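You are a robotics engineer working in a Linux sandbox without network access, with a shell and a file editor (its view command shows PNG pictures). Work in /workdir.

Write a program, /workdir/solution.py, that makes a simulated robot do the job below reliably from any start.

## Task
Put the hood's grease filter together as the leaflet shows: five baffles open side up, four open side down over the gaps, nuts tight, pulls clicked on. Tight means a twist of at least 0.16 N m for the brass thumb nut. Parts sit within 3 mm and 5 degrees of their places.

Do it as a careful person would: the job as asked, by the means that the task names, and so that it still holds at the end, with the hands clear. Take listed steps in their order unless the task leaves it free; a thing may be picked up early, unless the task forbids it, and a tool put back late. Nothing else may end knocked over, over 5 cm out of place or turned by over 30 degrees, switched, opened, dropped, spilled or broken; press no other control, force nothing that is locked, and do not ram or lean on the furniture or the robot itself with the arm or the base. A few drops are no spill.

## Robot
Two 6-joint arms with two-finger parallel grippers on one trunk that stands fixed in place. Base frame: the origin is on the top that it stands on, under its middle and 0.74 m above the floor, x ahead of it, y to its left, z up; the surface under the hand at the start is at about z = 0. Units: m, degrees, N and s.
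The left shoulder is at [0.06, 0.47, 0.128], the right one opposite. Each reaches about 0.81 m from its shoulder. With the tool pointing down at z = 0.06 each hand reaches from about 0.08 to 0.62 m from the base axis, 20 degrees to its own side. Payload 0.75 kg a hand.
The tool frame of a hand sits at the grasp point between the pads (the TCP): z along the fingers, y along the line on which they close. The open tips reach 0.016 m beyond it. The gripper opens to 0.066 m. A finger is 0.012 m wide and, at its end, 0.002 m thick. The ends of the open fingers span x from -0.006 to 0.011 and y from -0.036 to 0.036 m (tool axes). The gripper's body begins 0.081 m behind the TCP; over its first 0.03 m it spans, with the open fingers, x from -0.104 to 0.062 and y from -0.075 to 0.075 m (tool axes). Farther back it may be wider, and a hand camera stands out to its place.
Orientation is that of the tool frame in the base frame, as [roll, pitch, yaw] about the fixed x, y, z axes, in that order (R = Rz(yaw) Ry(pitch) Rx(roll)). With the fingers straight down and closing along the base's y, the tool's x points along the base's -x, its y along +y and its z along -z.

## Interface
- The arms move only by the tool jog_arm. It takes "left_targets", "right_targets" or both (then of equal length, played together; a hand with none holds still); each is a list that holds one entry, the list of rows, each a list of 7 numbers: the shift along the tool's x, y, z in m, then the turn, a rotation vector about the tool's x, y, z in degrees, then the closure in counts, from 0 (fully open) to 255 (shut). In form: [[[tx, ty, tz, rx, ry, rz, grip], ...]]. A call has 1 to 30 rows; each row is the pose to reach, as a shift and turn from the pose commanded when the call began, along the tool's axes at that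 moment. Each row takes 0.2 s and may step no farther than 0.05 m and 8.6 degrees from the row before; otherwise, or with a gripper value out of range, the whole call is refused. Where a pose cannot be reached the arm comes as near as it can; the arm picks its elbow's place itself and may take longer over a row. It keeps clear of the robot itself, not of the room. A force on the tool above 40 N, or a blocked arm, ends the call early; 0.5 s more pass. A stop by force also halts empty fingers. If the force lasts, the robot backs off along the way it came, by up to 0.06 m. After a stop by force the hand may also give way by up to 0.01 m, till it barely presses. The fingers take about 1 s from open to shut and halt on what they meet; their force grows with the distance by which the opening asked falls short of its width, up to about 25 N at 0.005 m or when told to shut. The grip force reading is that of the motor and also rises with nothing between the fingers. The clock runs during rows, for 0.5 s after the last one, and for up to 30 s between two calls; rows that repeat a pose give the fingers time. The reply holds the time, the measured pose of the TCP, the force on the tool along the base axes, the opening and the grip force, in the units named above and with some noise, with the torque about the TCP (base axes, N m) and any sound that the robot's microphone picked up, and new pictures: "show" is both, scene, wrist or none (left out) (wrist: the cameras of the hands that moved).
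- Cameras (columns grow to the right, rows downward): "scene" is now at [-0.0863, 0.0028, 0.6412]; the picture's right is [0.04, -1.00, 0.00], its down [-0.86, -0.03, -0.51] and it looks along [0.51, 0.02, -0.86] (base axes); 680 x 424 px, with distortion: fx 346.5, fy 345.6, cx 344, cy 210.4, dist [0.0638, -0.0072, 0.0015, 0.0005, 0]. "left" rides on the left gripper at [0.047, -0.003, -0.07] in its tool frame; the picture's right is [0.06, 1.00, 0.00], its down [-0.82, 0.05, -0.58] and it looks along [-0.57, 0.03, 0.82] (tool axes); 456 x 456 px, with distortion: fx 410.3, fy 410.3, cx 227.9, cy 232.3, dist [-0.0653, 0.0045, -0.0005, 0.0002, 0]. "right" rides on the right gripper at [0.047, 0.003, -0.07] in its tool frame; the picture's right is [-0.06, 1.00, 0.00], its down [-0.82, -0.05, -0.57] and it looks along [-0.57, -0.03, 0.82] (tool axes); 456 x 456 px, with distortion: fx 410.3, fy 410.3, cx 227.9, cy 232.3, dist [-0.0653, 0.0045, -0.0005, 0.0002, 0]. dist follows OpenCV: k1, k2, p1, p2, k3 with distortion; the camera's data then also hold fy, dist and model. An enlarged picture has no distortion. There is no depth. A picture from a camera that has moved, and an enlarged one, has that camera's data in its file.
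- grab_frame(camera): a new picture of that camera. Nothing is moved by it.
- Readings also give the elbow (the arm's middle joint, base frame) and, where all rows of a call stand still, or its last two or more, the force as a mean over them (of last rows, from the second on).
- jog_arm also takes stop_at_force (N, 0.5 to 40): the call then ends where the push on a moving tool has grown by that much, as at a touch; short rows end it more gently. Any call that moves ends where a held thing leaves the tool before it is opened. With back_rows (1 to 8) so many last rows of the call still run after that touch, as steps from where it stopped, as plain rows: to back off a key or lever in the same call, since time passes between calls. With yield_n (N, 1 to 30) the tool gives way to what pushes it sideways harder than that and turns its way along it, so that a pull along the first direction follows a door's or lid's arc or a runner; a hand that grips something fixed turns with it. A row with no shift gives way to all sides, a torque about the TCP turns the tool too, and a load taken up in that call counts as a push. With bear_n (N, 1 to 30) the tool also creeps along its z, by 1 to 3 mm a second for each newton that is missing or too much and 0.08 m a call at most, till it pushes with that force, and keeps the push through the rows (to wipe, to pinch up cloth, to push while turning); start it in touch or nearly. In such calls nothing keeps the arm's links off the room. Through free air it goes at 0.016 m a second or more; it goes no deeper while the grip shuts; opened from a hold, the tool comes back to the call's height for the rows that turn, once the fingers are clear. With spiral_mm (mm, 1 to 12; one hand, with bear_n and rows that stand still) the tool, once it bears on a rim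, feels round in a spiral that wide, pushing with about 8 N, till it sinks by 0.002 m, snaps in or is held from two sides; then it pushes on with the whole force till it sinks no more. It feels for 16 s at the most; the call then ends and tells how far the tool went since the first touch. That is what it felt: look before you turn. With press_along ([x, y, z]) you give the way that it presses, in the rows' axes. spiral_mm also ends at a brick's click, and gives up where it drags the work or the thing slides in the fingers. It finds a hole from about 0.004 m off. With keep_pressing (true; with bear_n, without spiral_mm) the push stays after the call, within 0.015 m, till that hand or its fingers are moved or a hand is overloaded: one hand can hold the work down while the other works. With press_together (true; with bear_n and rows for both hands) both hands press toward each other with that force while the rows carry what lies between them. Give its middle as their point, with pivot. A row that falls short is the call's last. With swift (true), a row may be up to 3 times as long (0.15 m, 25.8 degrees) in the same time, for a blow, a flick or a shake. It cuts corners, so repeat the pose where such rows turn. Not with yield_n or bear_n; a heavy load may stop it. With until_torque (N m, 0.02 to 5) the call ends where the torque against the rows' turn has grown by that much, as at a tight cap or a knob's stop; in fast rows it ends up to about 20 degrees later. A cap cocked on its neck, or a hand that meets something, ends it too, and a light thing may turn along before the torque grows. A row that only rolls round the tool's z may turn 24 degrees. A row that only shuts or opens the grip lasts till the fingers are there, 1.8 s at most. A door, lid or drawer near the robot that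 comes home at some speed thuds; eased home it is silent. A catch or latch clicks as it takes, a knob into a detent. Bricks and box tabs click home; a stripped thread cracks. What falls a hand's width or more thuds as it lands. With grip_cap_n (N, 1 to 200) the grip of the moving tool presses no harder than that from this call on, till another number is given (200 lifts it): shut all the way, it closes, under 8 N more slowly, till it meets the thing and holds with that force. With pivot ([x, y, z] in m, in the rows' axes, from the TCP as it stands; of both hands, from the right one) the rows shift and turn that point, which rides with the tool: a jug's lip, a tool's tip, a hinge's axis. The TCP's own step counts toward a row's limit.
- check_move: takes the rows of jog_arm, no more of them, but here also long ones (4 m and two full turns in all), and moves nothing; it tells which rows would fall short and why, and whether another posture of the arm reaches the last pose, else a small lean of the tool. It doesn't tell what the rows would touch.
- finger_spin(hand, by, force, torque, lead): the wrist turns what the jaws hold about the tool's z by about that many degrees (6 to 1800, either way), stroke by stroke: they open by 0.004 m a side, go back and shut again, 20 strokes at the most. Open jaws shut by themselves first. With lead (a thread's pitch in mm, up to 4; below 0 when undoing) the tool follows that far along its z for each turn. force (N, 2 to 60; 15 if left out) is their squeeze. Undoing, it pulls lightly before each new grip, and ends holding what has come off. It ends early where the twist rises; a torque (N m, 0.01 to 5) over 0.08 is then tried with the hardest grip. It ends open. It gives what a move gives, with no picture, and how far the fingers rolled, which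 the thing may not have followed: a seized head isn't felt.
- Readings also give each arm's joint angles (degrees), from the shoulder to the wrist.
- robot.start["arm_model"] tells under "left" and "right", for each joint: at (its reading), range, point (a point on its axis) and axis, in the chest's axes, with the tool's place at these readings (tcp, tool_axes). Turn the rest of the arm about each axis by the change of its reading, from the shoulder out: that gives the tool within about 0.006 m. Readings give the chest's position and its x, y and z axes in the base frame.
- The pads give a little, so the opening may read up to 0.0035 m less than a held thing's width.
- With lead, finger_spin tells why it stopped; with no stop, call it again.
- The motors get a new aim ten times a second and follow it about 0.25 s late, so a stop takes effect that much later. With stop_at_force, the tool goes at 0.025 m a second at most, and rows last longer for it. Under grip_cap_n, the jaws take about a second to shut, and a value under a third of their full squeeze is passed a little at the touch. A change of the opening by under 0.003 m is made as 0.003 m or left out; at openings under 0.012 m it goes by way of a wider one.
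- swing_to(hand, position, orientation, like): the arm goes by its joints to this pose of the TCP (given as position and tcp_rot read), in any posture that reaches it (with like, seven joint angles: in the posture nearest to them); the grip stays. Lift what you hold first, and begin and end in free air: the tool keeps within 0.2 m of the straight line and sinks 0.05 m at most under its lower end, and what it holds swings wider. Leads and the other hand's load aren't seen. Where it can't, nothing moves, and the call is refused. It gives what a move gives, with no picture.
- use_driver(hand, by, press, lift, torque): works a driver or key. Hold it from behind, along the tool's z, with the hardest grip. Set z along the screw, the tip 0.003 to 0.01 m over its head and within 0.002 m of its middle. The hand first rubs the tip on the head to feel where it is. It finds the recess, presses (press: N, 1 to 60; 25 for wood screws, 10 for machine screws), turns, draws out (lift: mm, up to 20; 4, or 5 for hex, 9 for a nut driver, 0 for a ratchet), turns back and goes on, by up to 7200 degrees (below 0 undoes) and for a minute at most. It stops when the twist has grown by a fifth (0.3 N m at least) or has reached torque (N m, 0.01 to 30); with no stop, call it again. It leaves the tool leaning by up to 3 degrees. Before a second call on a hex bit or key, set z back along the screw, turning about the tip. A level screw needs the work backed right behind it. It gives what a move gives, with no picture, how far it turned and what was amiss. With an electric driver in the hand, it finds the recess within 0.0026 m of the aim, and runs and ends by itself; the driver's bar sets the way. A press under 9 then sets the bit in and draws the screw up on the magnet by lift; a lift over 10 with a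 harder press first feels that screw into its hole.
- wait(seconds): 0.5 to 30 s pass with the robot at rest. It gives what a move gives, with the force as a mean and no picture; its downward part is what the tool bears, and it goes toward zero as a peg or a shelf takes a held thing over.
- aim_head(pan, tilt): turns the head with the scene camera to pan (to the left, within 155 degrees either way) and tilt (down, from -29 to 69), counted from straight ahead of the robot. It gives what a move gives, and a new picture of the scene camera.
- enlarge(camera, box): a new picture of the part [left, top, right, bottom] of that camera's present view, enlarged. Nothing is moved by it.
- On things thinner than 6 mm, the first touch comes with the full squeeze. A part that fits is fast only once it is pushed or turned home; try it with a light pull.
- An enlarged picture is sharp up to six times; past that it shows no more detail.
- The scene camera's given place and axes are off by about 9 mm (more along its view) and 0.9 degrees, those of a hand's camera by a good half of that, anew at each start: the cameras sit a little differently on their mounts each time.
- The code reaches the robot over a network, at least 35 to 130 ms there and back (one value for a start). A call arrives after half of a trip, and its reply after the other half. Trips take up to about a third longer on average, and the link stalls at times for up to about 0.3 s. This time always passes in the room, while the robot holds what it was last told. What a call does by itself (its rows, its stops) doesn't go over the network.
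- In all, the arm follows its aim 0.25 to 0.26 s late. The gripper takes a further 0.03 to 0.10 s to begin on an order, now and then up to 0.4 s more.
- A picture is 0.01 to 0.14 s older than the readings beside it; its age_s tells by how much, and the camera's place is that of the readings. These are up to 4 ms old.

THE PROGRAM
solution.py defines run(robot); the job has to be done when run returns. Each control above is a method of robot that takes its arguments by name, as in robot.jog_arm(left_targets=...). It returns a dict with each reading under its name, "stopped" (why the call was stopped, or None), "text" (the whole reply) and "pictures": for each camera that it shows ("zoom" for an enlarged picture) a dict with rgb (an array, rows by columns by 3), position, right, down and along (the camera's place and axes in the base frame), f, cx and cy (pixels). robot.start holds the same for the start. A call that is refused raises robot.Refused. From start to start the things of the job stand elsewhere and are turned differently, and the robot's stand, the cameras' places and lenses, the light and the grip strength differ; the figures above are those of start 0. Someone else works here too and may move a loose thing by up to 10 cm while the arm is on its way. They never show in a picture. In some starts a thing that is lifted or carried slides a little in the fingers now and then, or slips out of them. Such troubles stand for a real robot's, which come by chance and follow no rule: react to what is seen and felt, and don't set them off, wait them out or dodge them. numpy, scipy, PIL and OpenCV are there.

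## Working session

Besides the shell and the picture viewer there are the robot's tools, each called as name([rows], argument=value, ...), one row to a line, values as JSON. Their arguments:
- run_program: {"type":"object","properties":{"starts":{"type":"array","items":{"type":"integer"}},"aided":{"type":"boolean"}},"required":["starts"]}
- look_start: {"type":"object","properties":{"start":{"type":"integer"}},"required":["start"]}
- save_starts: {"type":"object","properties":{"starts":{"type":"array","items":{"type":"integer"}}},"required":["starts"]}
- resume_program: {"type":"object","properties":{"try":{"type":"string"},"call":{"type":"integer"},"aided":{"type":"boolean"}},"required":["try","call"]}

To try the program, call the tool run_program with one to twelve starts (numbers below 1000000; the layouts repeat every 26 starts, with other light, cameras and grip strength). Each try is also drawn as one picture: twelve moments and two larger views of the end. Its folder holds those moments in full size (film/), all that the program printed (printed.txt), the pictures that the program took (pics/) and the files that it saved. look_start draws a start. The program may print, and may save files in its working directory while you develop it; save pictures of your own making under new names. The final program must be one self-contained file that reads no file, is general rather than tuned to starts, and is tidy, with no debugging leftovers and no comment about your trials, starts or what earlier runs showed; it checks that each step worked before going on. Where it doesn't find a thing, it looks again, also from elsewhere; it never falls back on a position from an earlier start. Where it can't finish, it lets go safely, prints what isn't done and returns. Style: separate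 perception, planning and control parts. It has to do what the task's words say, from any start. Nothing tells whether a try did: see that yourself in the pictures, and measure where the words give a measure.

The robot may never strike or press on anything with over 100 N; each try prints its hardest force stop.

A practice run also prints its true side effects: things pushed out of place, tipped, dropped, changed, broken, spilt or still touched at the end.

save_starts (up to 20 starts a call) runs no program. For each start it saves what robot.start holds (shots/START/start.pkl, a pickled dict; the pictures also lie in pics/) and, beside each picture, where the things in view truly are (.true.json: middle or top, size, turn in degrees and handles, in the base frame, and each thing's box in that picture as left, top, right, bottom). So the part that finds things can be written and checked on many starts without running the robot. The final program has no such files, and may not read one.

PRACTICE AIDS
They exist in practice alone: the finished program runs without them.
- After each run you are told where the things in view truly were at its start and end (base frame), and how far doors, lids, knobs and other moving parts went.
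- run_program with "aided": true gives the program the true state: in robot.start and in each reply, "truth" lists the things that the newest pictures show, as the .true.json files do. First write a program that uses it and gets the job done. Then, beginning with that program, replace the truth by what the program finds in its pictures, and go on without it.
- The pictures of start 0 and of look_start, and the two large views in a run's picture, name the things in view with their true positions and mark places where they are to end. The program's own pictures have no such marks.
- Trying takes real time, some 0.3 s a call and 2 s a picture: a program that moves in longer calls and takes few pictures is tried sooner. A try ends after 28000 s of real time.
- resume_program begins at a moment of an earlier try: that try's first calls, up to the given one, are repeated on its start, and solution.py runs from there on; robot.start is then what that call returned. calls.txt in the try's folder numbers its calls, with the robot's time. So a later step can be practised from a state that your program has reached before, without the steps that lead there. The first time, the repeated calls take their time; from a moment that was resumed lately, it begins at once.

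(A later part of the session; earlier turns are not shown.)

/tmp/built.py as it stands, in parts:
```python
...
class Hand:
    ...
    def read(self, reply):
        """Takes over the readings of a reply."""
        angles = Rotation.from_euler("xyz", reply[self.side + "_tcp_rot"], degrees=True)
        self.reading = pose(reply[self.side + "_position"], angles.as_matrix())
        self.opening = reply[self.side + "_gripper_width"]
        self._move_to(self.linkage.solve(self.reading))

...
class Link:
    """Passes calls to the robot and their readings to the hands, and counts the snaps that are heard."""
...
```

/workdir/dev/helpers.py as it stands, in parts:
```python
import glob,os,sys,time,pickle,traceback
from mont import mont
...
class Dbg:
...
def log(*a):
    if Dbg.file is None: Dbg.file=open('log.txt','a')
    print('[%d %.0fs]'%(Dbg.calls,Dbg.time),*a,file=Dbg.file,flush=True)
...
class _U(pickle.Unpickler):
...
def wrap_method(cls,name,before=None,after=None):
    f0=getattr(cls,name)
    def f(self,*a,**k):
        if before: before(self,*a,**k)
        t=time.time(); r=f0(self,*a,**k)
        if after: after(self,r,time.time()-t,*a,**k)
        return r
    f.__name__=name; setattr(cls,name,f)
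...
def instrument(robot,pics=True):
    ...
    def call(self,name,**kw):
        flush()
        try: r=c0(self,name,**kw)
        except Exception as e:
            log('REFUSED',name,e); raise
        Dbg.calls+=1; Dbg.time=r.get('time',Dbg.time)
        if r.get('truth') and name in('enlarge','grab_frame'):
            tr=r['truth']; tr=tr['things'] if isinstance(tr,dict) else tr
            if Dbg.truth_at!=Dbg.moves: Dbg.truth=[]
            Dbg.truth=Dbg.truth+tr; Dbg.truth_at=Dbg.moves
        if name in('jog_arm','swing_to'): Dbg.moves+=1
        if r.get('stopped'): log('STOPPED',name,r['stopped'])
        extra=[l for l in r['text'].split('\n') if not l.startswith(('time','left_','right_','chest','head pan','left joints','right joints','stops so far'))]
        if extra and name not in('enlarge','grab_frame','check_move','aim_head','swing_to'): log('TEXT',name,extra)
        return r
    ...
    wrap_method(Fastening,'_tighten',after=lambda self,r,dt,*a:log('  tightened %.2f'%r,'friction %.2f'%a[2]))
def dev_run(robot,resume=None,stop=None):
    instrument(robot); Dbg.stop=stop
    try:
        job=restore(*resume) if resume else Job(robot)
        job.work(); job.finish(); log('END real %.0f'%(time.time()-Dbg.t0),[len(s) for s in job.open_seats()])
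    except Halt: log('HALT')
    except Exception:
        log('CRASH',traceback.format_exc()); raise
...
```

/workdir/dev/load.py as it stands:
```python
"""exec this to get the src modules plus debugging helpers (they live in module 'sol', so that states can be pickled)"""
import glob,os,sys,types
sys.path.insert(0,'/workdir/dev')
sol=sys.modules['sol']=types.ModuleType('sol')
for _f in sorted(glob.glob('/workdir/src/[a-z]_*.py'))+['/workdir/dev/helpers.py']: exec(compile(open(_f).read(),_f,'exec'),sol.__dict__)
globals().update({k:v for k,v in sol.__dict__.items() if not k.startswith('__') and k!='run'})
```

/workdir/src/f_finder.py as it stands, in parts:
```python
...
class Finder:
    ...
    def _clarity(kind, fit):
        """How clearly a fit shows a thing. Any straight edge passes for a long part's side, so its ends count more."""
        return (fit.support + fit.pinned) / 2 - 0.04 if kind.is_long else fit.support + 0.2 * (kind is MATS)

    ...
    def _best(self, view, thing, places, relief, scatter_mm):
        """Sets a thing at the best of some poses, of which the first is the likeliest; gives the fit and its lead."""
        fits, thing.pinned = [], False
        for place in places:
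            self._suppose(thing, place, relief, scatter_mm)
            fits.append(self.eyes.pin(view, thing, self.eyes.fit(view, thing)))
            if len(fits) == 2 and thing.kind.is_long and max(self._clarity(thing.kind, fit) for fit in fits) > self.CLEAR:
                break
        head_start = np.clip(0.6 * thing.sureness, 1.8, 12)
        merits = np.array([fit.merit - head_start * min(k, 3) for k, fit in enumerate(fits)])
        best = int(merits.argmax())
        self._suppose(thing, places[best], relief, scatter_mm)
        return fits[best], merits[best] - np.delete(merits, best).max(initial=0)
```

```bash
cd /workdir; cat src/d_belief.py
```

```text
# ======================================================================================
# Perception: what the robot believes about itself and the things
# ======================================================================================

class Belief:
    """A Kalman filter over the small errors of every calibration and pose, kept in blocks of six."""

    def __init__(self):
        self.mean, self.covariance = np.zeros(0), np.zeros((0, 0))

    def add(self, deviations):
        block = np.arange(6) + len(self.mean)
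        self.mean, self.covariance = np.pad(self.mean, (0, 6)), np.pad(self.covariance, (0, 6))
        self.loosen(block, deviations)
        return block

    def loosen(self, block, deviations, axes=np.eye(3)):
        """Adds doubt along and about the given axes."""
        modes = np.kron(np.eye(2), axes) * deviations
        self.covariance[np.ix_(block, block)] += modes @ modes.T

    def fade(self, block, keep, deviations):
        """Keeps a share of what is known of a block and replaces the rest by fresh uncertainty."""
        self.mean[block] *= keep
        self.covariance[block] *= keep
        self.covariance[:, block] *= keep
        self.loosen(block, deviations * math.sqrt(1 - keep ** 2))

    def modes(self, body, other):
        """The six independent changes of the state that make up the doubt about one body's pose in another's axes."""
        index = np.union1d(body.unknowns, other.unknowns)
        back = inv(inv(other.pose()) @ body.pose())
        slopes = np.zeros((6, len(self.mean)))
        for i in index:
            state = self.mean.copy()
            state[i] += 1e-5
            slopes[:, i] = offset(back @ inv(other.pose(state)) @ body.pose(state)) * [1, 1, 1, 0.1, 0.1, 0.1] / 1e-5
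        variances, directions = np.linalg.eigh(slopes @ self.covariance @ slopes.T)
        return self.covariance @ slopes.T @ directions / np.sqrt(variances.clip(1e-14))

    def fit(self, view, camera, body, shape, blockers, start=None):
        """Fits a body's shape to a picture, within the present doubt.

        `blockers` gives, for a state, the (shape, pose, margin) of whatever may hide the body.
        """
        modes = self.modes(body, camera)

        def place(unknowns):
            state = self.mean + modes @ unknowns
            return inv(camera.pose(state)) @ body.pose(state)

        def in_the_way(unknowns):
            state = self.mean + modes @ unknowns
            to_camera = inv(camera.pose(state))
            return [(other, to_camera @ placed, margin) for other, placed, margin in blockers(state)]

        fit = Fit(view, shape, place, in_the_way, start)
        fit.modes = modes
        return fit

    def accept(self, fit):
        self.mean = self.mean + fit.modes @ fit.unknowns
        self.covariance -= fit.modes @ (np.eye(6) - np.linalg.inv(np.eye(6) + fit.information)) @ fit.modes.T


class Body:
    """Something whose pose, on a parent or in the room, is known up to one block of the belief."""

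    def __init__(self, belief, parent, nominal, deviations):
        self.belief, self.parent, self.nominal = belief, parent, nominal
        self.block = belief.add(deviations)

    def put(self, parent, nominal, deviations):
        """Starts afresh from a pose in the parent's axes."""
        self.parent, self.nominal = parent, nominal
        self.belief.fade(self.block, 0.0, deviations)

    def loosen(self, deviations):
        """Adds doubt along and about its own axes."""
        self.belief.loosen(self.block, deviations)

    def slip(self, distance):
        """Moves it along its own x axis."""
        self.nominal = pose(self.local()[:3, 0] * distance) @ self.nominal

    @property
    def unknowns(self):
        return np.r_[self.block, self.parent.unknowns] if self.parent else self.block

    def local(self, state=None):
        return self.nominal @ nudge((self.belief.mean if state is None else state)[self.block])

    def pose(self, state=None):
        return self.parent.pose(state) @ self.local(state) if self.parent else self.local(state)


class Hand:
    """Where an arm's tool truly is, given what its motors read: the arm's base, its joints' zeros and its
    camera all sit a little off, and some slack changes with the posture."""

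    BASE, CAMERA = spread(5, 0.4), spread((3, 3, 6), 0.35)
    ZEROS, SLACK = np.radians([1.5, 1.5, 1.5, 3.5, 2.5, 3.5]), np.radians([0.07, 0.08, 0.08, 0.15, 0.15, 0.15])

    def __init__(self, belief, side, start):
        self.belief, self.side = belief, side
        shoulder = np.add(start["chest position"], start["arm_model"][side]["point"][1])
        self.linkage = Linkage(shoulder)
        self.base = Body(belief, None, pose(shoulder), self.BASE)
        self.zeros, self.slack = belief.add(self.ZEROS), belief.add(self.SLACK)
        self.camera = Body(belief, self, np.eye(4), self.CAMERA)
        self.unknowns = np.r_[self.base.block, self.zeros, self.slack]
        self.mounts = []
        self.joints = None
        self.read(start)

    def forget(self):
        """Drops all that has been learnt about how the arm and its camera stand."""
        self.belief.fade(self.base.block, 0.0, self.BASE)
        self.belief.fade(self.zeros, 0.0, self.ZEROS)
        self.belief.fade(self.camera.block, 0.0, self.CAMERA)

    def read(self, reply):
        """Takes over the readings of a reply."""
        angles = Rotation.from_euler("xyz", reply[self.side + "_tcp_rot"], degrees=True)
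        self.reading = pose(reply[self.side + "_position"], angles.as_matrix())
        self.opening = reply[self.side + "_gripper_width"]
        self._move_to(self.linkage.solve(self.reading))

    def read_view(self, view):
        """Takes the posture from the pose that came with the hand's picture, which is finer than the reading."""
        self.mounts.append(offset(inv(self.reading) @ view.reported))
        self.camera.nominal = nudge(np.median(self.mounts, axis=0))
        self._move_to(self.linkage.solve(view.reported @ inv(self.camera.nominal)))

    def _move_to(self, joints):
        if self.joints is not None:
            self.belief.fade(self.slack, math.exp(-norm(joints - self.joints) / (40 * DEG)), self.SLACK)
        self.joints = joints

    def _stand(self, state):
        return self.base.pose(state) @ pose(-self.linkage.shoulder)

    def links(self, joints, state=None):
        """True poses of the upper arm, the forearm and the tool at these readings."""
        state = self.belief.mean if state is None else state
        stand = self._stand(state)
        return [stand @ link for link in self.linkage.links(joints + state[self.zeros] + state[self.slack])]

    def pose(self, state=None):
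        return self.links(self.joints, state)[2]

    def solids(self, joints, state=None):
        """The (shape, pose) of the arm's pieces, with the fingers first."""
        upper, fore, tool = self.links(joints, state)
        return [(fingers(round(self.opening / MM)), tool), (GRIPPER, tool), (LINK, fore), (LINK, upper)]

    def joints_for(self, target):
        """The readings at which the tool truly has this pose (or each of a stack), whether or not they are possible."""
        state = self.belief.mean
        joints = self.linkage.solve(inv(self._stand(state)) @ target)
        joints = np.where(joints[..., 2:3] == 0, joints, joints - state[self.zeros] - state[self.slack])
        return wrap(joints)

    def leeway(self, target):
        """How far each joint stays inside its range at this pose, or at each of a stack."""
        return self.linkage.leeway(self.joints_for(target))

    def leaned(self, target, ease=0.0):
        """The pose, leaning about the fingertips towards the shoulder as far as is needed to reach it.

        It leans by up to `ease` to keep the elbow well bent, since a straight arm is a soft one.
        """
        if self.joints_for(target)[2] > (Linkage.WELL_BENT if ease else Linkage.STRAIGHTEST):
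            return target
        axis = unit(np.cross(-target[:3, 2], self.linkage.shoulder - target[:3, 3]))
        tips, angles = carry(target, [PINCH])[0], np.arange(0, 50, 0.25) * DEG
        poses = np.array([about(tips, turn(axis, angle)) @ target for angle in angles])
        least_bend = np.where(angles < ease, Linkage.WELL_BENT, Linkage.STRAIGHTEST)
        return poses[np.argmax(self.joints_for(poses)[:, 2] > least_bend)]

    def upright(self, point, roll=0.0):
        """The tool's pose with the fingertips round a point, as upright as can be, at this reading of its roll."""
        tool = self.leaned(pose(point + FINGER_TIP * Z, turn(Y, math.pi)), 5 * DEG)
        tool = self.links(np.r_[self.joints_for(tool)[:5], roll])[2]
        return pose(point - FINGER_TIP * tool[:3, 2], tool)
```

```bash
cd /workdir; python3 - <<'E'
import re
p='src/f_finder.py'; s=open(p).read()
old="""            if len(fits) == 2 and thing.kind.is_long and max(self._clarity(thing.kind, fit) for fit in fits) > self.CLEAR:
                break
"""
new="""            clearest = max(self._clarity(thing.kind, fit) for fit in fits)
            if len(fits) == 2 and thing.kind.is_long and clearest > self.CLEAR:
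                break
"""
assert old in s; open(p,'w').write(s.replace(old,new))
p='dev/helpers.py'; s=open(p).read()
s=s.replace("""            Dbg.truth=Dbg.truth+tr; Dbg.truth_at=Dbg.moves
""","""            Dbg.truth=Dbg.truth+tr; Dbg.truth_at=Dbg.moves
            with open('truth.jsonl','a') as f: f.write(json.dumps([Dbg.calls,[(t['name'],[round(x*1000,1) for x in t['centre']],t['yaw'],t['tilt']) for t in tr]])+'\\n')
""").replace("import glob,os,sys,time,pickle,traceback","import glob,os,sys,time,pickle,traceback,json")
s=s.replace("def dev_run(robot,resume=None,stop=None):\n    instrument(robot); Dbg.stop=stop\n","""def force_drops(share,seed):
    '''practice only: lets some parts fall during the lift or the carry'''
    rng=np.random.default_rng(seed); st=dict(mode=None,side=None,travel=False,last=None)
    def arm(self,r,dt,side,thing,grip):
        st['mode']=None
        if rng.random()<share*(0.3 if thing is st['last'] else 1.5 if thing.kind in(BARS,PULLS) else 1) and thing.kind is not EDGEWISE: st.update(mode='lift' if rng.random()<0.4 else 'carry',side=side,last=thing)
    wrap_method(Skills,'_close_on',after=arm)
    wrap_method(Skills,'_let_go',before=lambda *a:st.update(mode=None))
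    wrap_method(Skills,'travel',before=lambda *a:st.update(travel=True),after=lambda *a:st.update(travel=False))
    c1=Link.call
    def call(self,name,**kw):
        key='%s_targets'%st['side']
        if st['mode'] and name=='jog_arm' and key in kw and len(kw[key][0])>4 and kw[key][0][0][6]==255 and (st['mode']=='lift' or st['travel']):
            rows=[list(r) for r in kw[key][0]]; n=len(rows); k=int(n*(rng.uniform(0.6,0.95) if st['mode']=='lift' else rng.uniform(0.25,0.9)))
            rows=(rows+[list(rows[-1]) for _ in range(3)])[:k+3]
            for r in rows[k:]: r[6]=95
            log('FORCED DROP',st['mode'],k,'of',n); st.update(mode=None,travel=False)
            c1(self,name,**{key:[rows]}); r=c1(self,name,**{key:[[[0,0,0,0,0,0,255]]]}); r['stopped']='the held thing left the tool (forced)'
            return r
        return c1(self,name,**kw)
    Link.call=call
def dev_run(robot,resume=None,stop=None,drops=0):
    instrument(robot); Dbg.stop=stop
    if drops: force_drops(drops,int(os.getcwd().split('start')[-1]))
""")
open(p,'w').write(s)
E
cat > solution.py <<'E'
exec(open('/workdir/dev/load.py').read())
def run(robot): dev_run(robot,stop=lambda job:Dbg.n>=24 or Dbg.time>2300,drops=0.3)
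E
python3 -c "exec(open('/workdir/solution.py').read())"; rm -rf src_036; cp -r src src_036; df -h /workdir | tail -1; du -sh runs
```

```text
/dev/vda        252G  7.5G   74G  10% /
6.0G	runs
```

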